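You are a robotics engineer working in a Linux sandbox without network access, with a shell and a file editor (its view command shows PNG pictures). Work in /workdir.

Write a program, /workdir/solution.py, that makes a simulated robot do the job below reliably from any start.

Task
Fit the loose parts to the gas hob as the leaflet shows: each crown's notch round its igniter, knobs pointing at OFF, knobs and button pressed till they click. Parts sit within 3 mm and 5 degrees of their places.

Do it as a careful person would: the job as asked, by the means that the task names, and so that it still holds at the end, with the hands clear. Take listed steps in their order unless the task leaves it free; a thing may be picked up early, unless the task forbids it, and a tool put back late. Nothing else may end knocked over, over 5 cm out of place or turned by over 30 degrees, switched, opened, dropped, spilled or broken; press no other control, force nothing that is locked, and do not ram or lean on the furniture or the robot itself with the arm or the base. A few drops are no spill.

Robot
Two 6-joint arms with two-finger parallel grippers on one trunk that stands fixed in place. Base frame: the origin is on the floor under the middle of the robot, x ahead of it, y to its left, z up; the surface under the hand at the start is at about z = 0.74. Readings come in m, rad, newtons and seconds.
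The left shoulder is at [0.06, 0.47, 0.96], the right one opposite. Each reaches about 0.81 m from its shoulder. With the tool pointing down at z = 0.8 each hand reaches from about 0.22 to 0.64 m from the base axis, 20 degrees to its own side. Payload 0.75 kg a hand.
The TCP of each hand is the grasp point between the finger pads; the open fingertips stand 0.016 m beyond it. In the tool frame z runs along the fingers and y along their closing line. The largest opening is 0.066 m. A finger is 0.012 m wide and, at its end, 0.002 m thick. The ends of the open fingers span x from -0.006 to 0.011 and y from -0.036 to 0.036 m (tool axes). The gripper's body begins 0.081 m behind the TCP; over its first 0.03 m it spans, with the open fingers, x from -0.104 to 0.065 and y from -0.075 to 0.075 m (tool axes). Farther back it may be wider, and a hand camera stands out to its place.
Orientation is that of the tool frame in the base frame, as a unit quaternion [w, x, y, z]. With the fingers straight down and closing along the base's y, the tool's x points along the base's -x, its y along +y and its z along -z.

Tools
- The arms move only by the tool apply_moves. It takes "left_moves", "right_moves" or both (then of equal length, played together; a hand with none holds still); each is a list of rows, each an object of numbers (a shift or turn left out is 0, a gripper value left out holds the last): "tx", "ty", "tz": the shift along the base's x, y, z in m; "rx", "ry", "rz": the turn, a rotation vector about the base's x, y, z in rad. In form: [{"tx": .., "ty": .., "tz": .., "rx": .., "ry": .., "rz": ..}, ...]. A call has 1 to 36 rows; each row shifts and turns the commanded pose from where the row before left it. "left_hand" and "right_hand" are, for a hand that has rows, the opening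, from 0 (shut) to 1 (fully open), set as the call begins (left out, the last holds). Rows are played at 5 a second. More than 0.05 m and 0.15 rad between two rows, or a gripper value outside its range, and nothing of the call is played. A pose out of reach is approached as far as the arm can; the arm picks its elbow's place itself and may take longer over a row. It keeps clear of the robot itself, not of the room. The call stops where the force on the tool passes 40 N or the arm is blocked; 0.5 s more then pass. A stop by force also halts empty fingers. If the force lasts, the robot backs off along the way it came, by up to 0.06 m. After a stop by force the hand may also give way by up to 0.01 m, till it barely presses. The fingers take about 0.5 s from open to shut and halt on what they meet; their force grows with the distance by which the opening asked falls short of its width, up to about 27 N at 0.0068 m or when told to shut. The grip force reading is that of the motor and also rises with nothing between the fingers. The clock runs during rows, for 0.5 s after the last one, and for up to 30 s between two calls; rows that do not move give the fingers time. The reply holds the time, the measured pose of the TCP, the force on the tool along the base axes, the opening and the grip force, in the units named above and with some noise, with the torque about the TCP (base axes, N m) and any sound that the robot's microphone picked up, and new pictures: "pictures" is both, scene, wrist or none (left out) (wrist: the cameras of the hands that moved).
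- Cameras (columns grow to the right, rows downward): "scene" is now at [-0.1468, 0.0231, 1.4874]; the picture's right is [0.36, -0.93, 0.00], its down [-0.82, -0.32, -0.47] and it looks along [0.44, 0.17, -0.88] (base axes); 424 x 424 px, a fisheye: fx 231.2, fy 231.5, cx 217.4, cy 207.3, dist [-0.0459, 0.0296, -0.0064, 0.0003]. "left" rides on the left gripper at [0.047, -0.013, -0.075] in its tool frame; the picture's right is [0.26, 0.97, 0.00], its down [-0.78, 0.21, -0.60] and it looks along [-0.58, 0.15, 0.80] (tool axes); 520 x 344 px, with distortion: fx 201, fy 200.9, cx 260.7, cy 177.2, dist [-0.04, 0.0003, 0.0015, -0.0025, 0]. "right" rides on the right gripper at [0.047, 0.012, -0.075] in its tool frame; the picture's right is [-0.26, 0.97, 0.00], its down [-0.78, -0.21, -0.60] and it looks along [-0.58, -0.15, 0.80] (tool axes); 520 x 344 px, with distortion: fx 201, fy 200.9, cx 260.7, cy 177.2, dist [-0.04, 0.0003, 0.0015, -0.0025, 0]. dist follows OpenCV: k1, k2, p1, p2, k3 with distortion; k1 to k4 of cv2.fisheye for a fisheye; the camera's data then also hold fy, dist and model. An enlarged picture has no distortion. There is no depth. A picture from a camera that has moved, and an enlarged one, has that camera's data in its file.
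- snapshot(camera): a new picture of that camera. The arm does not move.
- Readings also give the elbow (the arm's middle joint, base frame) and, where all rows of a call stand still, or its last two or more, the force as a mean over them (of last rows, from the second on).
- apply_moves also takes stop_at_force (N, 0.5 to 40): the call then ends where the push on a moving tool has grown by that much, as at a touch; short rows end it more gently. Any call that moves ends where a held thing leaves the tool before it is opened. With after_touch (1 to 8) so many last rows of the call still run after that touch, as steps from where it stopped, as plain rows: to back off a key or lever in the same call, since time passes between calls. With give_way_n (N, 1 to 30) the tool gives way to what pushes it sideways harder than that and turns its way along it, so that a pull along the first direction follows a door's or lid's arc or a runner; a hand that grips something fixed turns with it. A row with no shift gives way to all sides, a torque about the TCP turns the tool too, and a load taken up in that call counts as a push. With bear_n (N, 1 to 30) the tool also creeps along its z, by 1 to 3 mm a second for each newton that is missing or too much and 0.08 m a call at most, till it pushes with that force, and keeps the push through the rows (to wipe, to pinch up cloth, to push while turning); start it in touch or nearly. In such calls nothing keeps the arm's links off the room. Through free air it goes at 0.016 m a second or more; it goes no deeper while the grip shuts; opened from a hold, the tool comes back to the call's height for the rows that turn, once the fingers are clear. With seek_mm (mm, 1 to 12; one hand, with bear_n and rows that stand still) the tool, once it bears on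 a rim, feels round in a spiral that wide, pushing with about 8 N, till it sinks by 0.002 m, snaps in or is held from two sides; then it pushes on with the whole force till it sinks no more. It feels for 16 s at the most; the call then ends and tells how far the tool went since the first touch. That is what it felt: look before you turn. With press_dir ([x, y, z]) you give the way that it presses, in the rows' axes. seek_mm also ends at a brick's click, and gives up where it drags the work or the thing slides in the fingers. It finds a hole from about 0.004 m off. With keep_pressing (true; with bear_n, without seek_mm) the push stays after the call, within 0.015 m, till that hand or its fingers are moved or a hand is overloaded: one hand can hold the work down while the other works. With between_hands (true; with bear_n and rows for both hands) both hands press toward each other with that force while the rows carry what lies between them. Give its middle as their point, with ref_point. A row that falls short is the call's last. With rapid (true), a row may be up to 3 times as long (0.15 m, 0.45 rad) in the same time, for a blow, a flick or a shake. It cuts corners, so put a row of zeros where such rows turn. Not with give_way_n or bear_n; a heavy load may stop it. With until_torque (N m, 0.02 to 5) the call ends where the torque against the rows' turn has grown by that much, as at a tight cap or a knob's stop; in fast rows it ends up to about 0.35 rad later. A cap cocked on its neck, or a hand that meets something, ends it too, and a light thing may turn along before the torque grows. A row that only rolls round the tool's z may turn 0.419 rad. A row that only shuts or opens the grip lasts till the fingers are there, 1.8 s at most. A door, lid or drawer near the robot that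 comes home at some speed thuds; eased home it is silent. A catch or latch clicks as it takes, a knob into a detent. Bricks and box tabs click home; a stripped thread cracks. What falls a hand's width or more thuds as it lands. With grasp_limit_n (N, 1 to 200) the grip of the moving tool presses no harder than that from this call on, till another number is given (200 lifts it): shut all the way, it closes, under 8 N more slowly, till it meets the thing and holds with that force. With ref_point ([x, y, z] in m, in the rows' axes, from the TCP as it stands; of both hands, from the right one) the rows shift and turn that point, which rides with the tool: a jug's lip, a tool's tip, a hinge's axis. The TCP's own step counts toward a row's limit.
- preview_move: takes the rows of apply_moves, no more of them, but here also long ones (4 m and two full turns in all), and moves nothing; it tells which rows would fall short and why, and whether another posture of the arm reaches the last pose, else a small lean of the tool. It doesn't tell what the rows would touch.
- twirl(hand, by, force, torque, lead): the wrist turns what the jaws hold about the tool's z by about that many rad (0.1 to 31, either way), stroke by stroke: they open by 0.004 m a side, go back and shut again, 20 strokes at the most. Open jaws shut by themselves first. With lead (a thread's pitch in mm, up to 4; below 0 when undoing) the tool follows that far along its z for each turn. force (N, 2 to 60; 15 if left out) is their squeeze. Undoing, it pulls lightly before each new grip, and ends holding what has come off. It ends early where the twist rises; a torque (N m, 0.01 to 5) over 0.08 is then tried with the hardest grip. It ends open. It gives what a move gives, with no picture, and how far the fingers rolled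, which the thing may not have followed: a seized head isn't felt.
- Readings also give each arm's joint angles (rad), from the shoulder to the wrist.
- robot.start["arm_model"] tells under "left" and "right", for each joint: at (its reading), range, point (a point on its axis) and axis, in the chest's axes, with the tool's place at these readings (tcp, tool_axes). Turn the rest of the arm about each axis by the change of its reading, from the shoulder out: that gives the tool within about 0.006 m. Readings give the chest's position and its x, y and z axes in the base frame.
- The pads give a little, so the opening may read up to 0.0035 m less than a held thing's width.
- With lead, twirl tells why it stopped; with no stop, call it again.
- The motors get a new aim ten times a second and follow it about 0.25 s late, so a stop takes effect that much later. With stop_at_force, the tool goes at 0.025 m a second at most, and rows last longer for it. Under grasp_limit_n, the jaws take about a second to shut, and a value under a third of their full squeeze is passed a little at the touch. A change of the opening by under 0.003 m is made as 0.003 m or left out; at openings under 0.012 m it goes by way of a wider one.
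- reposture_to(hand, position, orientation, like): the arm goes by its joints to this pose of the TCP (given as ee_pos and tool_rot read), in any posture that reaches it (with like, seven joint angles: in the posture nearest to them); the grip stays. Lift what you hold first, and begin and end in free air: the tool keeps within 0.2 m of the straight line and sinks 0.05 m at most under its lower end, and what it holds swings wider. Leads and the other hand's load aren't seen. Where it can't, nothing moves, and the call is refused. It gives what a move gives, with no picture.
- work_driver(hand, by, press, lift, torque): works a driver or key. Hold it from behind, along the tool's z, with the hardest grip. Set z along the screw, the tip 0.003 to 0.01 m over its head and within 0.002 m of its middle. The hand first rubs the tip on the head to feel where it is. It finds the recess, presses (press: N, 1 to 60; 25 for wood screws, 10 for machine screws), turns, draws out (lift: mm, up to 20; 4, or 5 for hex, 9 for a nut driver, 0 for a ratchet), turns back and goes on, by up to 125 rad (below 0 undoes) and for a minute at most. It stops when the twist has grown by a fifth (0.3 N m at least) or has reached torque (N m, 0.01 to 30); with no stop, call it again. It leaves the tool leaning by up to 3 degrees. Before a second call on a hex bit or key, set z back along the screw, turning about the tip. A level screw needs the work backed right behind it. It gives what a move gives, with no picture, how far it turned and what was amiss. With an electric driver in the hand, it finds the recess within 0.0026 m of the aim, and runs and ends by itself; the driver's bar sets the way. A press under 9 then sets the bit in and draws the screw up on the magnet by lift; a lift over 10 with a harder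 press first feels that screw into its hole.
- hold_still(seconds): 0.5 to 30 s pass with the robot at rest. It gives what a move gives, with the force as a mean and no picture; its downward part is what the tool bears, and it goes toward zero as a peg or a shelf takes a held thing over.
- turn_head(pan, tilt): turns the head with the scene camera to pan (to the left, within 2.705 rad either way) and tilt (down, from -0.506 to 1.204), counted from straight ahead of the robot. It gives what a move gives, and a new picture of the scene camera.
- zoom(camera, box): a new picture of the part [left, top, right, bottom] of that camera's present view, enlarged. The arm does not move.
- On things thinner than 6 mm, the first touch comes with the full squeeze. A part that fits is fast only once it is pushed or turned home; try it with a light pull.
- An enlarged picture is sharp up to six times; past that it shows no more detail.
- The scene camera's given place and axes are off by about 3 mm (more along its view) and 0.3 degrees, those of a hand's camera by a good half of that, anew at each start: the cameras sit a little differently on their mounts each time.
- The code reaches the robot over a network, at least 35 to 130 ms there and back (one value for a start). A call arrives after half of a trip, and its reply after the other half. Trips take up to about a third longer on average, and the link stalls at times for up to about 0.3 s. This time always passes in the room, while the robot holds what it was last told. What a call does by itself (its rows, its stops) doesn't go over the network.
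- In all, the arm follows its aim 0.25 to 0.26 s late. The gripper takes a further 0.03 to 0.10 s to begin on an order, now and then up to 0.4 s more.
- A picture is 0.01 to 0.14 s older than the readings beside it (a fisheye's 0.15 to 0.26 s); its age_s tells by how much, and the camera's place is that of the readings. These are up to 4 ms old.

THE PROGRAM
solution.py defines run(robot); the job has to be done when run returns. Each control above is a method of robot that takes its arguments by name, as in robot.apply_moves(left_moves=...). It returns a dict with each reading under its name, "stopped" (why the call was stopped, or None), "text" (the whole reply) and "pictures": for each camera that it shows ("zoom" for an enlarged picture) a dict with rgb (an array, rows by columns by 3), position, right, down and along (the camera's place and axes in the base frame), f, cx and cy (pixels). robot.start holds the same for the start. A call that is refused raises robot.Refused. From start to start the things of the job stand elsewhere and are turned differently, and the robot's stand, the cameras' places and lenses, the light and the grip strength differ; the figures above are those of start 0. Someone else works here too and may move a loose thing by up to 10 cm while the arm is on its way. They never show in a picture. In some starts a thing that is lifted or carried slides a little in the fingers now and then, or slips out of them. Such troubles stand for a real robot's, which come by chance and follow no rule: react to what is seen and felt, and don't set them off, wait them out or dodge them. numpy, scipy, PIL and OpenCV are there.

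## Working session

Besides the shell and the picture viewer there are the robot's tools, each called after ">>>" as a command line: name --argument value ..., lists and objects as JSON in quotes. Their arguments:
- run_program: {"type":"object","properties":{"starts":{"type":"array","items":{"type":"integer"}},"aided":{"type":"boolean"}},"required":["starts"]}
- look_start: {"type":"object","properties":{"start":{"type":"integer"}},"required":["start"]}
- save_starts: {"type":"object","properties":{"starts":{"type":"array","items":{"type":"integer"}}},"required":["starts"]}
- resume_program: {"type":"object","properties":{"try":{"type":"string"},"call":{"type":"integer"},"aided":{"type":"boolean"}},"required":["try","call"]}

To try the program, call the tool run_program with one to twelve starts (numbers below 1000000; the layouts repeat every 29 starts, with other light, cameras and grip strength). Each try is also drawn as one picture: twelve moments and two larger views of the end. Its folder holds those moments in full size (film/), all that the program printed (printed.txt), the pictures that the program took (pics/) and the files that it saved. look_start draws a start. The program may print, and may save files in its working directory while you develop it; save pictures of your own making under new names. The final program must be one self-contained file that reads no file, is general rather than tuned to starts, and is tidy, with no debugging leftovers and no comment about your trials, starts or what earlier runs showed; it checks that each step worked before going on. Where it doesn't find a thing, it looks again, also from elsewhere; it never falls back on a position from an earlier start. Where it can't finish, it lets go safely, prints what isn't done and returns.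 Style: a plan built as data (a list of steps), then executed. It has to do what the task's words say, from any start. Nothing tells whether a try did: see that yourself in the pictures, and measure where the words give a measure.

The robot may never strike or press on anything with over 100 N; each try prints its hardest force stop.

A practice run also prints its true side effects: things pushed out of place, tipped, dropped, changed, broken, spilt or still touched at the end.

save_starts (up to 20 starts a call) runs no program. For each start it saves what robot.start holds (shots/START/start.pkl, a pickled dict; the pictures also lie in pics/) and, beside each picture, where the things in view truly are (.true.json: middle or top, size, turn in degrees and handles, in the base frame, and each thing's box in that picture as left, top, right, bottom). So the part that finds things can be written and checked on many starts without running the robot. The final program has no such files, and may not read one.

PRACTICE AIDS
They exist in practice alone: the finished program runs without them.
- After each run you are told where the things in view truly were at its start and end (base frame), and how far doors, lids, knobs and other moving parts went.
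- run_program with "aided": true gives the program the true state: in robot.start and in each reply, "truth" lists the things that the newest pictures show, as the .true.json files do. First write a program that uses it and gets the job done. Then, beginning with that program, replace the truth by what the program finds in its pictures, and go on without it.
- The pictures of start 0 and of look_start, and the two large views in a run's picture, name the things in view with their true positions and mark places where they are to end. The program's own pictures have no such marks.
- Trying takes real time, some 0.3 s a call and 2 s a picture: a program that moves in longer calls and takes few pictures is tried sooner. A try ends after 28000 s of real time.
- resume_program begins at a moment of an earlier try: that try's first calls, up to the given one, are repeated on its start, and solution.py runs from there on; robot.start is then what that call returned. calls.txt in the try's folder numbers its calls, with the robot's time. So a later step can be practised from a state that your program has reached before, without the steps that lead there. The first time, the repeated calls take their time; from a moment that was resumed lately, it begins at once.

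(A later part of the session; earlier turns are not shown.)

```bash
cd /workdir && cat src/l_find.py src/g_parts.py
```

```text
# --------------------------------------------------------- finding things

# Doubts about a place: of the hob, of a part that stands flat, of one seen from afar, and of one that may lean.
EXACT = np.zeros((6, 6))
FLAT = spread(4 * MM, 0.7 * DEG, 10 * DEG, 0.8 * MM)
AFAR = spread(4 * MM, 0.7 * DEG, 3 * DEG, 3 * MM)
LOOSE = spread(4 * MM, 8 * DEG, 5 * DEG)
TRACKED = 0.42            # how well a picture has to match a part that is expected there
HEAD_DIRECTIONS = [(0.35, 0.85), (0.6, 0.75), (0.0, 0.75), (0.35, 1.05)]
# Patches that cover the table and the hob, in the hob's frame.
TABLE_PATCHES = list(itertools.product((-0.12, 0.04, 0.19), (-0.33, -0.48, -0.63, 0.38, 0.58)))
HOB_PATCHES = list(itertools.product((-0.1, 0.1), (-0.12, 0.12)))
PATCH = 0.14


def square(centre, half):
    return centre + half * np.array([[0, 0, 0], [1, 1, 0], [1, -1, 0], [-1, 1, 0], [-1, -1, 0]])


class Finder(Mover):
    """Keeps track of the room with the cameras."""

    def __init__(self, robot):
        super().__init__(robot)
        self.head = None          # a picture of the head's present view
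        self.head_error = None    # the correction of its camera's place
        self.lost_at = None       # where a part was last, till it has been looked for

    def find_hob(self):
        for least, (pan, tilt) in itertools.product((0.55, 0.0), HEAD_DIRECTIONS):
            self.head = Picture(self.link.call("turn_head", pan=pan, tilt=tilt)["pictures"]["scene"])
            found = search(self.head, HOB_SHAPE, 2 * MM, np.array([0.45, 0.2, TABLE + HOB_HEIGHT]), 0.35,
                           np.arange(-20, 21, 4) * DEG, 4 * MM)
            for _, place in found[:2]:
                close = self.link.picture("scene", self.head.frame(carry(place, HOB_SHAPE.rows[:, :3]), 5))
                fit = fit_shape([close], HOB_SHAPE, *close.expect(place, spread(6 * MM, DEG)))
                if fit.matched > 0.4:
                    hob = upright(close.camera @ fit.place, TABLE + HOB_HEIGHT)
                    self.head_error = hob @ inverse(close.camera @ fit.place)
                    self.head.camera = self.head_error @ self.head.camera
                    leaflet, matched = find_leaflet(self.head, hob)
                    if matched >= least:
                        self.room = Room(hob, leaflet)
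                        return
                    break
        raise Trouble("the hob is not to be seen")

    def locate_hand(self, arm, pictures, keep=2):
        """Corrects an arm's readings by the hob, as these pictures show it; tells whether they do."""
        for picture, part in itertools.product(pictures, self.room.parts):
            picture.cover(part.kind.blocks, inverse(picture.camera) @ part.place)
        fit = fit_shape(pictures, HOB_SHAPE, *arm.expect(pictures[0], self.room.hob, EXACT), keep=keep)
        if fit.matched < 0.45 or fit.count < 20:
            return False
        arm.learn(pictures, self.room.hob, EXACT, fit)
        return True

    def calibrate(self, arm):
        """Learns the errors of an arm's readings from three views of the hob, the first of them from high up."""
        toward = self.room.hob[:2, 3] - arm.kinematics.shoulder[:2]
        yaw, radius = np.arctan2(toward[1], toward[0]), np.clip(norm(toward) - 0.15, 0.25, 0.52)
        good = 0
        for height, swing, tilt, farther in ((1.02, 0, 0, 0), (0.93, 0.6, 0, 0), (0.93, -0.3, 0.4, 0.08),
                                             (1.0, 0.3, 0.3, 0.04), (0.97, -0.5, 0, 0), (0.95, 0, 0.2, 0.04)):
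            below = arm.kinematics.shoulder + about_z(yaw)[:, 0] * (radius + farther)
            self.travel(arm, pose([*below[:2], height if good else 1.02], tool_rotation(yaw + swing, tilt)))
            if arm.mount_matched < 0.8:
                arm.fit_mount(self.link.picture(arm.name))
            good += self.locate_hand(arm, [arm.look()], keep=8)
            if good == 3:
                return
        if not good:
            raise Trouble(f"the {arm.name} camera doesn't find the hob")

    # One part

    def place_by_hob(self, arm, part, close, fit):
        """Takes a part's place from its fit in a close picture and, near the hob, from the hob round it."""
        part.place = close.camera @ fit.place
        if np.all(np.abs(carry(inverse(self.room.hob), part.place[:3, 3])[:2]) < HOB_HALF + 0.04):
            self.locate_hand(arm, [arm.look(), close])
            part.place = close.camera @ fit.place

    def measure(self, arm, part, keep=3):
        """Fits a part in a close picture; tells whether it lies about where it was."""
        kind, close = part.kind, arm.look(part.surroundings)
        for other in self.room.parts:
            if other.top[2] > part.top[2] + 5 * MM:
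                close.cover(other.kind.blocks, inverse(close.camera) @ other.place)
        if self.room.stands(part.place):
            place = upright(part.place, self.room.floor(part.place[:3, 3]))
            expected, covariance = arm.expect(close, place, FLAT)
            fit, marked = fit_part(close, kind, expected, covariance, keep, part.turn_known)
            if fit.matched > TRACKED:
                place = turned(place, heading(inverse(expected) @ fit.place))
                part.place = upright(arm.learn([close], place, FLAT, fit), place[2, 3])
                part.turn_known |= marked
                return True
        fit, marked = fit_part(close, kind, *arm.expect(close, part.place, LOOSE), 2 * keep + 2, part.turn_known)
        if fit.matched > TRACKED:
            self.place_by_hob(arm, part, close, fit)
            part.turn_known |= marked
        return fit.matched > TRACKED

    def sights(self, part, slant=0.0):
        """Measures a part from one side after another, and yields whenever it has been seen."""
        for arm in self.views(part.top, 0.135 + part.kind.radius, 3, slant):
            if self.measure(arm, part):
                yield part

    def examine(self, part):
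        """Looks at a part till its turn shows; tells whether it is there at all."""
        seen = False
        for _ in self.sights(part):
            seen = True
            if part.turn_known:
                break
        return seen

    def lose(self, part):
        """Forgets a part that isn't where it was, so that it will be looked for."""
        self.room.parts.remove(part)
        self.lost_at = np.r_[part.place[:2, 3], self.room.floor(part.place[:3, 3])]
        raise Trouble(f"the {part.kind.name} isn't where it was")

    # Missing parts

    def missing(self):
        return [kind for kind in KINDS
                if sum(part.kind is kind for part in self.room.parts) < sum(step.kind is kind for step in PLAN)]

    def patch(self, x, y):
        centre = carry(self.room.hob, [x, y, 0])
        return np.r_[centre[:2], self.room.floor(centre)]

    def scan(self, picture, centre, leaning=False):
        """What looks like missing parts in a patch: those that stand flat, or those that lean or lie on something."""
        sightings = []
        floors = np.unique(self.room.floor(square(centre, PATCH)))
        for kind, floor, rise in itertools.product(self.missing(), floors, mm(4, 18) if leaning else [0]):
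            found = spot(picture, kind, np.r_[centre[:2], floor + rise], PATCH, LOOSE if leaning else AFAR, 4 * leaning)
            sightings += [(matched, part) for matched, part in found
                          if leaning or self.room.floor(part.place[:3, 3]) == floor]
        return sightings

    def scan_by_head(self, patches):
        self.park()
        sightings = []
        for centre in itertools.starmap(self.patch, patches):
            box = self.head.frame(square(centre, PATCH), 0)
            if box:
                close = self.link.picture("scene", box)
                close.camera = self.head_error @ close.camera
                sightings += self.scan(close, centre)
        return sightings

    def searches(self):
        """Sightings of missing parts, view by view: where one was lost, from the head, and all over the table."""
        if self.lost_at is not None:
            for arm in self.views(self.lost_at, 0.25, 3):
                picture = arm.look()
                yield self.scan(picture, self.lost_at)
                yield self.scan(picture, self.lost_at, leaning=True)
            yield self.scan_by_head(TABLE_PATCHES + HOB_PATCHES)
        for slant, (x, y) in itertools.product((0.0, 0.4), TABLE_PATCHES + HOB_PATCHES):
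            centre = self.patch(x, y)
            for arm in self.views(centre, 0.25, 1, slant):
                yield self.scan(arm.look(square(centre, 0.9 * PATCH)), centre, leaning=slant > 0)

    def adopt(self, sightings, trusted=False):
        """Adds the best sightings to the room, as far as parts are missing and a close look bears them out."""
        for _, part in sorted(sightings, key=lambda sighting: -sighting[0]):
            if part.kind in self.missing() and not self.room.is_taken(part):
                self.room.parts.append(part)
                if not trusted and not self.examine(part):
                    self.room.parts.remove(part)

    def find(self, count):
        """Searches till this many parts are known, or nowhere is left to look."""
        for sightings in self.searches() if len(self.room.parts) < count else []:
            self.adopt(sightings)
            if len(self.room.parts) >= count:
                break
        self.lost_at = None

    def survey(self):
        self.park()
        self.find_hob()
        self.adopt(self.scan_by_head(TABLE_PATCHES), trusted=True)
        for arm in self.arms[::-1]:
            self.calibrate(arm)
        self.find(len(PLAN))


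# -------------------------------------------------------------- the parts
# A part's frame lies in the middle of its foot; x points to its notch, its pointer or one of its bars.


class Kind:
    """What is known of a kind of part. Lengths are given in mm."""

    period = 0.0          # the turn after which it looks the same; 0 for a round part
    clear_mark = 0.4      # how clearly its mark has to show to be trusted
    least_mark = 1.0      # and how much of it
    clicks = False

    def __init__(self, name, radius, height, level, width, hold):
        self.name = name
        self.radius, self.height, self.level, self.width, self.hold = mm(radius, height, level, width, hold)
        self.approach, self.release = np.minimum(self.width + mm(20, 12), WIDEST)
        # The outline is the same all round. The mark tells the turn; gaps are edges that the mark leaves out.
        self.outline, self.mark, self.gaps, self.trim = Shape(), Shape(), Shape(), Shape()
        self.blocks = [drum(radius, 0, height)]
        self.posts = [np.r_[0, 0, self.radius, self.height]]

    @cached_property
    def shape(self):
        shape = Shape()
        for edges in (self.outline, self.mark, self.trim):
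            shape.include(edges, np.eye(4))
        return shape

    @cached_property
    def grasps(self):
        """Tool poses in the part's frame, by their turn about the part and by their tilt."""
        tools = [pose(hold - rotation @ PAD, rotation) for hold, rotation in self.holds()]
        return np.array([[pose(rotation=about_z(yaw)) @ tool for tool in tools] for yaw in self.turns()])

    def holds(self):
        return [(self.hold * UP, tool_rotation(0, tilt)) for tilt in TILTS]

    def turns(self):
        return np.arange(24) * 15 * DEG

    def stands_out(self, picture, place):
        """The colour of the part's top less that of what lies round it."""
        colours = []
        for radius in (0.6 * self.radius / MM, 1.2 * self.radius / MM + 4):
            pixels = picture.pixels(carry(place, drum(radius, self.height / MM, self.height / MM)))
            seen = picture.sample(pixels[None])[0][picture.shows(pixels)]
            colours.append(np.median(seen, axis=0) if len(seen) else np.zeros(3))
        return colours[0] - colours[1]

    def looks_right(self, picture, fit, marked):
        """Whether a fit at a place where nothing was known shows such a part."""
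        return fit.matched > 0.5 and marked


class Crown(Kind):
    period = 2 * np.pi
    NOTCH = 11.1 * DEG

    def __init__(self, size, body):
        super().__init__(f"{size} crown", body + 7.5, 23, 22.5, 2 * body, 21.5)
        for radius, z, weight, facing in [(body - 1, 23, 1, (0, 0)), (body - 0.3, 22.4, 0.5, (1, 0.3)),
                                          (body - 11.1, 23, 1, (0, 0)), (body - 12.3, 21.7, 0.5, (-1, 0.3)),
                                          (body + 7.5, 9.1, 1, (0, 0)), (body + 7.5, 7.1, 0.3, (1, -0.3))]:
            self.outline.circle(mm(0, 0, z), radius * MM, ANY, weight, facing, step=2 * MM)
        self.outline.ring(mm(0, 0, 7), *mm(15, body - 0.5, body - 12.5))
        self.gaps.circle(mm(0, 0, 9.1), self.radius, ANY, 0.3, arc=(-0.7 * self.NOTCH, 0.7 * self.NOTCH))
        port, wall = Shape(), (1, 0, -0.3)
        for side, z in ((1, 21.9), (-1, 17.1)):
            axes = about_z(side * self.NOTCH)
            self.mark.line(axes @ mm(body + 1, 0, 11.5), axes @ mm(body + 6.5, 0, 9.4), -side * axes[:, 1], step=0.7 * MM)
            port.line(mm(body, 0.9 * side, 17.6), mm(body, 0.9 * side, 21.4), [0, side, 0], DARK, 0.5, wall)
            port.line(mm(body, -0.6, z), mm(body, 0.6, z), side * UP, DARK, 0.2, wall)
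        for angle in np.arange(24) * 15 * DEG:
            self.trim.include(port, pose(rotation=about_z(angle)))
        self.blocks = [drum(body + 7.5, 7, 9), drum(body, 7, 23), drum(body - 9, 0, 7)]
        self.posts = [mm(0, 0, body + 7.5, 10), mm(0, 0, body, 23)]

    def looks_right(self, picture, fit, marked):
        return fit.matched > 0.55


class Cap(Kind):
    def __init__(self, size, radius):
        super().__init__(f"{size} cap", radius, 12, 10, 2 * radius, 10.5)
        self.outline.circle(mm(0, 0, 12), self.radius - 3 * MM, ANY, 0.6, step=2 * MM)
        self.outline.circle(mm(0, 0, 10), self.radius, facing=(1, 1.2), step=2 * MM)
        self.outline.circle(mm(0, 0, 6), self.radius, ANY, 0.5, NEAR, step=2 * MM)
        self.blocks = [drum(radius, 6, 12), drum(radius - 15, 0, 6)]

    def looks_right(self, picture, fit, marked):
        brighter, warmer, _ = self.stands_out(picture, fit.place)
        return fit.matched > 0.5 and (brighter < -0.3 or (brighter < 0 and warmer < -0.1))


class Support(Kind):
    period = np.pi / 2
    least_mark = 0.25

    def __init__(self):
        super().__init__("pan support", 74.5, 46, 13, 6, 43.5)
        for radius, shade, top, bottom in ((71.5, DARK, FAR, NEAR), (65.7, LIGHT, NEAR, FAR)):
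            self.outline.circle(mm(0, 0, 16.1), radius * MM, shade, facing=top)
            self.outline.circle(mm(0, 0, 9.4), radius * MM, shade, facing=bottom)
        bar = Shape()
        for start, end, outward in [((24, 2.7), (68, 2.7), (0, 1, 0)), ((24, -2.7), (68, -2.7), (0, -1, 0)),
                                    ((22, -1.5), (22, 1.5), (-1, 0, 0))]:
            bar.line(mm(*start, 45.5), mm(*end, 45.5), outward, DARK, facing=-np.array(outward), step=2 * MM)
            bar.line(mm(*start, 37.3), mm(*end, 37.3), outward, DARK, facing=outward, step=2 * MM)
        self.blocks, self.posts = [], []
        for angle in self.turns():
            place = pose(rotation=about_z(angle))
            self.mark.include(bar, place)
            self.blocks += [carry(place, box((22, 74), (-3, 3), (37, 46))), carry(place, box((63, 74), (-4, 4), (0, 46)))]
            self.posts += [np.r_[about_z(angle)[:2, 0] * r, mm(4, 46)] for r in mm(*range(25, 75, 5))]
        for angle in np.arange(16) * np.pi / 8:
            self.blocks.append(box((64.5, 71.5), (-14, 14), (9, 16)) @ about_z(angle).T)
        self.posts += [np.r_[about_z(angle)[:2, 0] * 68.5 * MM, mm(4, 16)] for angle in np.arange(72) * 5 * DEG]

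    def holds(self):
        return [([along, 0, self.hold], tool_rotation(yaw, tilt))
                for along in mm(30, 54) for yaw in (0, np.pi) for tilt in TILTS]

    def turns(self):
        return np.arange(4) * np.pi / 2


class Knob(Kind):
    period = 2 * np.pi
    clear_mark = 0.7
    clicks = True

    def __init__(self):
        super().__init__("knob", 18, 24, 22.9, 36, 12)
        for radius, z, weight, facing in [(15, 24, 0.7, (0, 0)), (16.5, 22.9, 1, (1, 1)),
                                          (18, 12.6, 0.4, (1, 0.15)), (18, 0, 0.7, NEAR)]:
            self.outline.circle(mm(0, 0, z), radius * MM, ANY, weight, facing, step=1.5 * MM)
        for side in (1, -1):
            self.mark.line(mm(4.5, side * 1.63, 24.5), mm(13.5, side * 1.63, 24.5), [0, side, 0], LIGHT, step=0.7 * MM)
        self.mark.line(mm(2.9, -1, 24.5), mm(2.9, 1, 24.5), [-1, 0, 0], LIGHT)
        self.blocks = [np.vstack([drum(18, 0, 13), drum(16.5, 24, 24)])]


class Button(Kind):
    clicks = True

    def __init__(self):
        super().__init__("spark button", 9, 16, 15, 18, 12)
        for radius, z, weight, facing in [(8, 16, 0.7, (0, 0)), (9, 14.9, 1, (1, 1)), (9, 0, 1, NEAR)]:
            self.outline.circle(mm(0, 0, z), radius * MM, ANY, weight, facing, step=MM)

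    def looks_right(self, picture, fit, marked):
        return fit.matched > 0.3 and self.stands_out(picture, fit.place)[2] > 0.12


CROWNS = {"small": Crown("small", 22), "medium": Crown("medium", 29)}
CAPS = {"small": Cap("small", 24), "medium": Cap("medium", 31)}
SUPPORT, KNOB, BUTTON = Support(), Knob(), Button()


@dataclass(eq=False)
class Part:
    kind: Kind
    place: np.ndarray
    turn_known: bool
    step: object = None       # the step that it is meant for

    @property
    def top(self):
        return carry(self.place, self.kind.height * UP)

    @property
    def surroundings(self):
        return carry(self.place, drum(self.kind.radius / MM + 12, 0, self.kind.height / MM))


def marked_turn(picture, kind, place):
    """The part at this place in the camera's frame, turned to where its mark shows best; and how clearly."""
    eye = inverse(place)[:3, 3]
    marks = np.vstack([kind.mark.rows, kind.gaps.rows])
    weights = np.r_[kind.mark.rows[:, 13], -kind.gaps.rows[:, 13]]
    yaws = np.arange(-kind.period / 2, kind.period / 2, 1.5 * DEG)
    turns = turn(yaws[:, None] * UP).transpose(0, 2, 1)
    points, outward, facing = (marks[:, k:k + 3] @ turns for k in (0, 6, 9))
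    inner, outer = (picture.pixels(carry(place, points + step * outward)) for step in mm(-1.3, 1.3))
    seen = (picture.shows(inner) & picture.shows(outer) & (np.sum(facing * (eye - points), axis=-1) >= 0)
            & ~kind.outline.hides(points.reshape(-1, 3), eye, 1.0 * MM).reshape(points.shape[:2]))
    clear = np.tanh(contrast(picture.sample(outer) - picture.sample(inner), marks[:, 12]) / 0.2)
    scores = (clear * seen) @ weights / np.maximum(seen @ (1.0 * (weights > 0)), kind.least_mark * np.sum(weights > 0))
    best = np.argmax(ndimage.uniform_filter1d(scores, 3, mode="wrap"))
    return turned(place, yaws[best]), scores[best]


def fit_part(picture, kind, expected, covariance, keep=0, turn_known=False):
    """A part's fit, and whether it bears out the turn; if it doesn't, the part keeps the expected one."""
    fit = fit_shape([picture], kind.shape if turn_known else kind.outline, expected, covariance, keep)
    if not kind.period:
        return fit, True
    place, mark = marked_turn(picture, kind, fit.place)
    if mark < kind.clear_mark:
        return fit, False
    expected = turned(expected, heading(inverse(expected) @ place))
    fits = [refine([picture], kind.shape, turned(place, angle), expected, covariance, (5, 3, 2, 1.5))
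            for angle in (0, -2.5 * DEG, 2.5 * DEG)]
    return max(fits, key=lambda fit: fit.count), True


def spot(picture, kind, centre, reach, doubt, keep=0):
    """What looks like a part of this kind round centre, at its level: (how well it matches, the part)."""
    sightings = []
    for score, place in search(picture, kind.outline, kind.level, centre, reach, [0.0], max(1.2 * MM, kind.radius / 35))[:8]:
        expected, covariance = picture.expect(place, doubt)
        whole = len(kind.outline.seen_from(inverse(expected)[:3, 3]))
        if score > 0.3 and len(visible_edges(picture, kind.outline, expected)) > 0.6 * whole:
            fit, marked = fit_part(picture, kind, expected, covariance, keep)
            if kind.looks_right(picture, fit, marked):
                sightings.append((fit.matched, Part(kind, picture.camera @ fit.place, not kind.period)))
    return sightings
```

```bash
cd /workdir && cat src/i_room.py src/f_hob.py src/d_gripper.py
```

```text
# --------------------------------------------------------------- the room

STAND_FRONT, STAND_TOP = 0.185, 0.83      # the plate that the arms stand on
LEAFLET_HALF, LEAFLET_RUN, LEAFLET_HEIGHT = mm(210, 150, 265)
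MAP_CORNER, MAP_CELLS, CELL = np.array([-0.1, -1.0]), (600, 1200), 2 * MM
# Grades of clearance: sideways and upward.
SIDE_ROOM, HEAD_ROOM = mm(2, 5, 10, 20), mm(1, 3, 7, 14)
STRAY_HEIGHT = 28 * MM                    # the widest clearance also passes over small parts that have been moved


def find_leaflet(picture, hob):
    """The middle of the foot of the card that leans behind the hob, and how well the picture matches it."""
    corners = np.array([[x, side * LEAFLET_HALF, z] for x, side, z in
                        [(0, 1, 0), (LEAFLET_RUN, 1, LEAFLET_HEIGHT), (LEAFLET_RUN, -1, LEAFLET_HEIGHT), (0, -1, 0)]])
    shape = Shape()
    for start, end in zip(corners, np.roll(corners, -1, axis=0)):
        shape.line(start, end, unit((start + end) / 2 - corners.mean(axis=0)), step=8 * MM)
    behind = hob @ pose([HOB_HALF[0] + 0.07, 0, -HOB_HEIGHT])
    doubt = np.diag(np.square(np.r_[mm(30, 80, 1), 0.2 * DEG, 0.2 * DEG, 5 * DEG]))
    fit = fit_shape([picture], shape, *picture.expect(behind, doubt), keep=16)
    return upright(picture.camera @ fit.place, TABLE), fit.matched


@dataclass
class Room:
    hob: np.ndarray
    leaflet: np.ndarray
    parts: list = field(default_factory=list)

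    def floor(self, point):
        """The height of the table or of the hob's plate under a point."""
        inside = np.all(np.abs(carry(inverse(self.hob), point)[..., :2]) < HOB_HALF, axis=-1)
        return TABLE + HOB_HEIGHT * inside

    def stands(self, place):
        """Whether a part at this place stands flat on the table or on the bare plate."""
        off_seats = norm(carry(inverse(self.hob), place[:3, 3])[:2] - np.array(hob_posts())[:, :2]).min() > 12 * MM
        return off_seats and lean(place) < 4 * DEG and abs(place[2, 3] - self.floor(place[:3, 3])) < 4.5 * MM

    def is_taken(self, part):
        """Whether a known part lies where this one seems to be; it may lie on a part of another sort."""
        rivals = [other for other in self.parts if type(other.kind) is type(part.kind)
                  or (self.stands(other.place) and self.stands(part.place))]
        return any(norm(part.place[:2, 3] - other.place[:2, 3]) < 0.7 * (part.kind.radius + other.kind.radius)
                   for other in rivals)


class Terrain:
    """The heights of everything that a hand has to keep clear of."""

    def __init__(self, room, without=None):
        heights = np.full(MAP_CELLS, TABLE, np.float32)
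        corners = np.c_[HOB_HALF * [[1, 1], [-1, 1], [-1, -1], [1, -1]], np.zeros(4)]
        cv2.fillConvexPoly(heights, np.int32(self.cells(carry(room.hob, corners))[:, ::-1]), room.hob[2, 3])
        posts = [(room.hob, post) for post in hob_posts()]
        posts += [(p.place, post) for p in room.parts if p is not without for post in p.kind.posts]
        tops = [(carry(place, [x, y, height]) + radius * np.sin(lean(place)) * UP, radius)
                for place, (x, y, radius, height) in posts]
        for top, radius in sorted(tops, key=lambda item: item[0][2]):
            cv2.circle(heights, tuple(int(c) for c in self.cells(top)[::-1]), round(radius / CELL), top[2], -1)
        x, y = (MAP_CORNER[k] + CELL * np.arange(MAP_CELLS[k]) for k in (0, 1))
        plane = carry(inverse(room.leaflet), np.stack(np.broadcast_arrays(x[:, None], y, TABLE), axis=-1))
        ramp = np.clip((plane[..., 0] + 6 * MM) / LEAFLET_RUN, 0, 1.05) * LEAFLET_HEIGHT
        heights = np.maximum(heights, np.float32(TABLE + ramp * (np.abs(plane[..., 1]) < LEAFLET_HALF + 6 * MM)))
        heights[x < STAND_FRONT] = STAND_TOP
        sizes = 2 * np.rint(SIDE_ROOM / CELL).astype(int) + 1
        self.heights = np.array([cv2.dilate(heights, cv2.getStructuringElement(cv2.MORPH_ELLIPSE, (n, n))) + up
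                                 for n, up in zip(sizes, HEAD_ROOM)])
        self.heights[-1] = np.maximum(self.heights[-1], TABLE + STRAY_HEIGHT)

    @staticmethod
    def cells(points):
        return np.clip(np.rint((points[..., :2] - MAP_CORNER) / CELL).astype(int), 0, np.array(MAP_CELLS) - 1)

    def depths(self, places, points, grades):
        """How deep points, carried by each of the places, lie in the clearance of these grades."""
        points = points @ np.swapaxes(places[..., :3, :3], -1, -2) + places[..., None, :3, 3]
        cells = self.cells(points)
        return self.heights[grades, cells[..., 0], cells[..., 1]] - points[..., 2]


# --------------------------------------------------------- choosing grasps

RELAY_COST, HIGHEST_COST = 1.5, 30
SAG_MARGIN = np.array([0, 0.1, 0, 0, 0, 0])   # the arm's weight takes the shoulder right up to its limit
SIGHT = unit(np.array([-0.3, 0.0, 1.0]))      # a line of sight past the fingers, in the tool's axes


@dataclass
class Leg:
    """One pick and place: the arm, its grasp in the part's frame, and where the part goes."""
    arm: Arm
    part: Part
    grasp: np.ndarray
    goal: np.ndarray
    final: bool
    cost: float


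def posture_costs(arm, tools):
    """How awkward these tool poses are for an arm; infinite where it can't take them."""
    joints, reach = arm.joints_for(tools.reshape(-1, 4, 4))
    limits = arm.kinematics.limits
    spare = (np.minimum(joints - limits[:, 0], limits[:, 1] - joints) + SAG_MARGIN).min(axis=1)
    spare = np.minimum(spare, joints[:, 4] - 0.15)
    cost = 4 * np.exp(-np.maximum(reach, 0) / 0.02) + np.exp(-np.maximum(spare, 0) / 0.2)
    cost += 0.1 * joints[:, 3] ** 2 + 0.02 * joints[:, 5] ** 2
    return np.where((reach > 0.004) & (spare > 0.12), cost, np.inf).reshape(tools.shape[:-2])


def hand_costs(arm, tools, terrain, opening):
    """The cost of working at these tool poses: the posture, the slant and the want of room."""
    raised = tools.copy()
    raised[..., 2, 3] += 0.035
    cost = np.maximum(posture_costs(arm, tools), posture_costs(arm, raised) - 0.5) + 2 * (1 - tools[..., 2, 2] ** 2)
    within = np.isfinite(cost)
    points, grades = hand_points(opening)
    tight = terrain.depths(tools[within], points, grades).max(axis=-1)
    crowded = np.clip(terrain.depths(tools[within], points, grades + 1) / 0.01, 0, 1).sum(axis=-1)
    cost[within] += np.where(tight > 0, 6 + tight / MM, 0) + 0.06 * crowded
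    return cost


def grasp_costs(arm, kind, place, terrain, opening):
    """The cost of each of a kind's grasps on a part at this place."""
    off_centre = norm((kind.grasps @ np.r_[PAD, 1])[..., :2])
    return hand_costs(arm, place @ kind.grasps, terrain, opening) + (off_centre / 0.05) ** 6


def free_spots(room, kind, terrain, near):
    """Free places on the table or on the plate, those first that lie nearest to all of the points."""
    x, y = np.meshgrid(np.arange(kind.radius - 0.2, 0.14, 0.02), np.arange(-0.58, 0.59, 0.02))
    spots = carry(room.hob, np.c_[x.ravel(), y.ravel(), np.zeros(x.size)])
    spots[:, 2] = room.floor(spots)
    footprint = np.vstack([drum(radius, 0, 0) for radius in np.linspace(0, kind.radius / MM + 4, 5)])
    places = np.array([pose(spot) for spot in spots])
    free = terrain.depths(places, footprint, 2).max(axis=-1) < HEAD_ROOM[2] + 2 * MM
    free &= np.all(room.floor(spots[:, None] + 1.3 * footprint) == spots[:, 2:], axis=1)
    return places[free][np.argsort(norm(spots[free][:, None] - near).max(axis=1))]


def choose_leg(arms, room, part, seat, misses=(), direct=True):
    """The first leg of the cheapest way to the seat, straight there or by way of a free spot.

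    Misses are the arms and tool poses with which the part wasn't got.
    """
    kind, terrain = part.kind, Terrain(room, without=part)
    turns, any_turn = kind.turns(), kind.period < 2 * np.pi
    picks, seats, legs = {}, {}, []
    for arm in arms:
        picks[arm] = grasp_costs(arm, kind, part.place, terrain, kind.approach)
        for tool in [tool for other, tool in misses if other is arm and norm(gap(tool, part.place)[:3]) < 0.08]:
            picks[arm] += np.exp(2 * (np.sum((part.place @ kind.grasps * tool)[..., :3, :3], axis=(2, 3)) - 3))
        cost = 2 * grasp_costs(arm, kind, seat, terrain, kind.release)
        seats[arm] = np.broadcast_to(cost.min(axis=0), cost.shape) if any_turn else cost
        total = picks[arm] + seats[arm] + (0 if direct else np.inf)
        k, tilt = np.unravel_index(np.argmin(total), total.shape)
        goal = turned(seat, turns[np.argmin(cost[:, tilt])] - turns[k] if any_turn else 0.0)
        legs.append(Leg(arm, part, kind.grasps[k, tilt], goal, True, total[k, tilt]))
    if min(leg.cost for leg in legs) > RELAY_COST + 0.5:
        sums = (np.arange(len(turns))[:, None] + np.arange(len(turns))) % len(turns)
        shared = free_spots(room, kind, terrain, [arm.kinematics.shoulder for arm in arms])[:40]
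        for place in [*shared, *free_spots(room, kind, terrain, [part.place[:3, 3], seat[:3, 3]])[:40:4]]:
            there = {arm: grasp_costs(arm, kind, place, terrain, kind.approach)[sums] for arm in arms}
            onward = np.min([(there[arm] + seats[arm]).min(axis=(1, 2)) for arm in arms], axis=0)
            for arm in arms:
                total = there[arm] + picks[arm] + onward[:, None, None] + RELAY_COST
                i, k, tilt = np.unravel_index(np.argmin(total), total.shape)
                legs.append(Leg(arm, part, kind.grasps[k, tilt], turned(place, turns[i]), False, total[i, k, tilt]))
    return min(legs, key=lambda leg: leg.cost)


def choose_grasp(arms, room, part, places, opening):
    """The arm and the grasp that do best at all of these places of a part."""
    terrain = Terrain(room, without=part)
    costs = np.array([sum(grasp_costs(arm, part.kind, place, terrain, opening) for place in places) for arm in arms])
    which, k, tilt = np.unravel_index(np.argmin(costs), costs.shape)
    return Leg(arms[which], part, part.kind.grasps[k, tilt], places[-1], True, costs.min())


def viewpoints(arm, terrain, point, distance, slant):
    """Costs and tool poses from which the camera sees a point from this far, each from a new side.

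    The best one looks down on it, and by the slant ahead.
    """
    rotations = np.array([tool_rotation(yaw, tilt) for yaw in np.arange(24) * 15 * DEG for tilt in TILTS])
    sights = rotations @ SIGHT
    eyes = point - distance * sights
    tools = np.array([pose(eye - rotation @ arm.mount[:3, 3], rotation) for eye, rotation in zip(eyes, rotations)])
    cost = posture_costs(arm, tools) + 0.1 * np.abs(arm.joints_for(tools)[0][:, 5])
    cost += 1.5 * np.arccos(np.clip(sights @ about_y(-slant) @ -UP, -1, 1))
    cost[terrain.depths(tools, hand_points(WIDEST)[0], 3).max(axis=-1) > -0.01] = np.inf
    views = []
    while len(views) < 3 and np.isfinite(cost.min()):
        best = np.argmin(cost)
        views.append((cost[best], tools[best]))
        cost[norm(rotations[:, :, 0] - rotations[best, :, 0]) < 0.9] = np.inf
    return views


# ---------------------------------------------------------------- the hob
# Its frame lies in the middle of the plate's top, with x toward the back.

TABLE = 0.74
HOB_HEIGHT = 43 * MM
HOB_HALF = np.array([184.6, 239.6]) * MM
BASE_HEIGHT = 7.4 * MM
SOCKET_SPAN = 49.5 * MM


@dataclass(frozen=True, eq=False)
class Burner:
    name: str
    size: str
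    centre: np.ndarray
    outer: float
    bore: float
    igniter: float


BURNERS = [
    Burner("front", "small", mm(-88, 60, 0), *mm(32.6, 13.8, 26)),
    Burner("rear left", "medium", mm(88, 145, 0), *mm(39.5, 20.7, 33)),
    Burner("rear right", "medium", mm(88, -135, 0), *mm(39.5, 20.7, 33)),
]
SPINDLES = {"right": mm(-138, -195, 0), "middle": mm(-138, -140, 0), "left": mm(-138, -85, 0)}
SPARK_STEM = mm(-55, -195, 0)


def hob_shape():
    shape = Shape()
    for burner in BURNERS:
        centre = burner.centre
        shape.circle(centre + mm(0, 0, 6.9), burner.outer, ANY, 0.5, facing=FAR)
        shape.circle(centre + mm(0, 0, 5.4), burner.bore, DARK, facing=NEAR, step=2 * MM)
        shape.circle(centre + mm(0, 0, -0.7), burner.bore + 0.2 * MM, DARK, step=2 * MM)
        shape.ring(centre, BASE_HEIGHT, burner.outer, burner.bore)
        shape.ring(centre + [-burner.igniter, 0, BASE_HEIGHT], *mm(16, 3))
        for side in itertools.product((1, -1), (1, -1), (0,)):
            socket = centre + SOCKET_SPAN * np.array(side)
            shape.circle(socket + mm(0, 0, 3.2), 9.3 * MM, DARK, facing=FAR)
            shape.circle(socket, 9.15 * MM, DARK, facing=NEAR)
    for centre in [*SPINDLES.values(), SPARK_STEM]:
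        shape.circle(centre + mm(0, 0, 2.2), 10.8 * MM, DARK, facing=FAR, step=2 * MM)
        shape.circle(centre, 10.95 * MM, DARK, facing=NEAR, step=2 * MM)
        shape.ring(centre, *mm(20, 4))
    for centre in SPINDLES.values():
        shape.circle(centre + mm(24, 0, 0), 2 * MM, DARK, 0.5)
    corners = np.c_[HOB_HALF * [[1, 1], [-1, 1], [-1, -1], [1, -1]], np.full(4, -1.8 * MM)]
    for start, end in zip(corners, np.roll(corners, -1, axis=0)):
        outward = unit(np.cross(end - start, UP))
        shape.line(start, end, outward, ANY, 0.5, facing=-outward, step=8 * MM)
    return shape


def hob_posts():
    """What stands up from the plate: x, y, radius and height."""
    posts = [np.r_[centre[:2], mm(4, 15)] for centre in [*SPINDLES.values(), SPARK_STEM]]
    for burner in BURNERS:
        posts.append(np.r_[burner.centre[:2], burner.outer, BASE_HEIGHT])
        posts.append(np.r_[burner.centre[:2] - [burner.igniter, 0], mm(4, 25)])
    return posts


HOB_SHAPE = hob_shape()


# ---------------------------------------------------------------- gripper

WIDEST = 0.066
DOWN = np.diag([-1.0, 1.0, -1.0])
PAD = mm(3.5, 0, 8)       # the point between the finger pads that is put on a part's hold
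TIP = mm(3.8, 0, 15.4)    # the middle of the shut fingers' end
TILTS = np.array([-30, -20, -10, 0, 8, 16, 24, 32, 40, 47]) * DEG
# Corners of one finger in the tool frame, with y counted from its tip's inner face.
TIP_FRONT = np.array([8.6, -0.1, 15.4]) * MM
TIP_BACK = np.array([-1.0, -0.1, 15.4]) * MM
TIP_OUTER = np.array([8.6, 2.3, 15.4]) * MM
SPINE = np.array([14.5, 15.0, -14.0]) * MM
HEEL = np.array([-18.6, 4.7, -34.0]) * MM
FINGER_BLOCKS = [
    np.array([TIP_FRONT, TIP_BACK, TIP_OUTER, [-0.001, 0.0023, 0.0154], [0.021, 0.005, -0.044],
              [0.021, 0.028, -0.044], [-0.027, 0.0055, -0.054], [-0.027, 0.028, -0.054]]),
    np.array([[x, y, z] for x, z in [(20, -37), (28, -42), (31, -50), (28, -58), (-27, -54), (-27, -62)]
              for y in (5.5, 29)]) * MM,
    np.array([[x, y, z] for x in (-22, 22) for y in (3, 31) for z in (-56, -74)]) * MM,
]


def tool_rotation(yaw, tilt=0.0):
    """Fingers down, leaning by tilt toward the direction yaw and closing across it."""
    return about_z(yaw) @ about_y(-tilt) @ DOWN


def on_finger(points, side, opening):
    return (np.asarray(points) + [0, opening / 2, 0]) * [1, side, 1]


def finger_shape(opening):
    shape = Shape()
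    for side in (1, -1):
        front, back, outer, spine, heel = on_finger(
            [TIP_FRONT, TIP_BACK, TIP_OUTER, SPINE, HEEL], side, opening)
        shape.line(0.9 * front + 0.1 * back, 0.1 * front + 0.9 * back, [0, -side, 1], DARK, step=MM)
        shape.line(0.95 * outer + 0.05 * spine, spine, [1, 0, 1], DARK, step=1.5 * MM)
        shape.line(0.97 * back + 0.03 * heel, heel, [0, -side, 0], DARK, step=2 * MM)
    return shape


def finger_blocks(opening):
    return [on_finger(block, side, opening) for side in (1, -1) for block in FINGER_BLOCKS]


def hand_points(opening):
    """Points that outline the hand in the tool frame, and the grade of clearance that each needs."""
    finger = []
    for z in (15.4, 11, 6, 0, -7, -15, -24, -34, -45, -57, -68):
        back = 15.4 - z
        across = (-32, 32) if z < -40 else (-2 - 0.37 * back, 9 + 0.22 * back)
        finger.append(box(across, (0, min(2.3 + 0.43 * back, 30)), (z, z), 4)[::4])
    fingers = [on_finger(np.vstack(finger), side, opening) for side in (1, -1)]
    body = [box((-22, 22), (-75, 0), (-70, -95), 4), box((-22, 22), (0, 75), (-70, -95), 4),
            box((35, 66), (-25, 25), (-69, -91), 4), box((-115, -40), (-24, 24), (-88, -135), 4),
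            box((-38, 38), (-38, 38), (-95, -230), 4)]
    points = np.vstack(fingers + body)
    return points, np.digitize(-points[:, 2], mm(5, 40))
```

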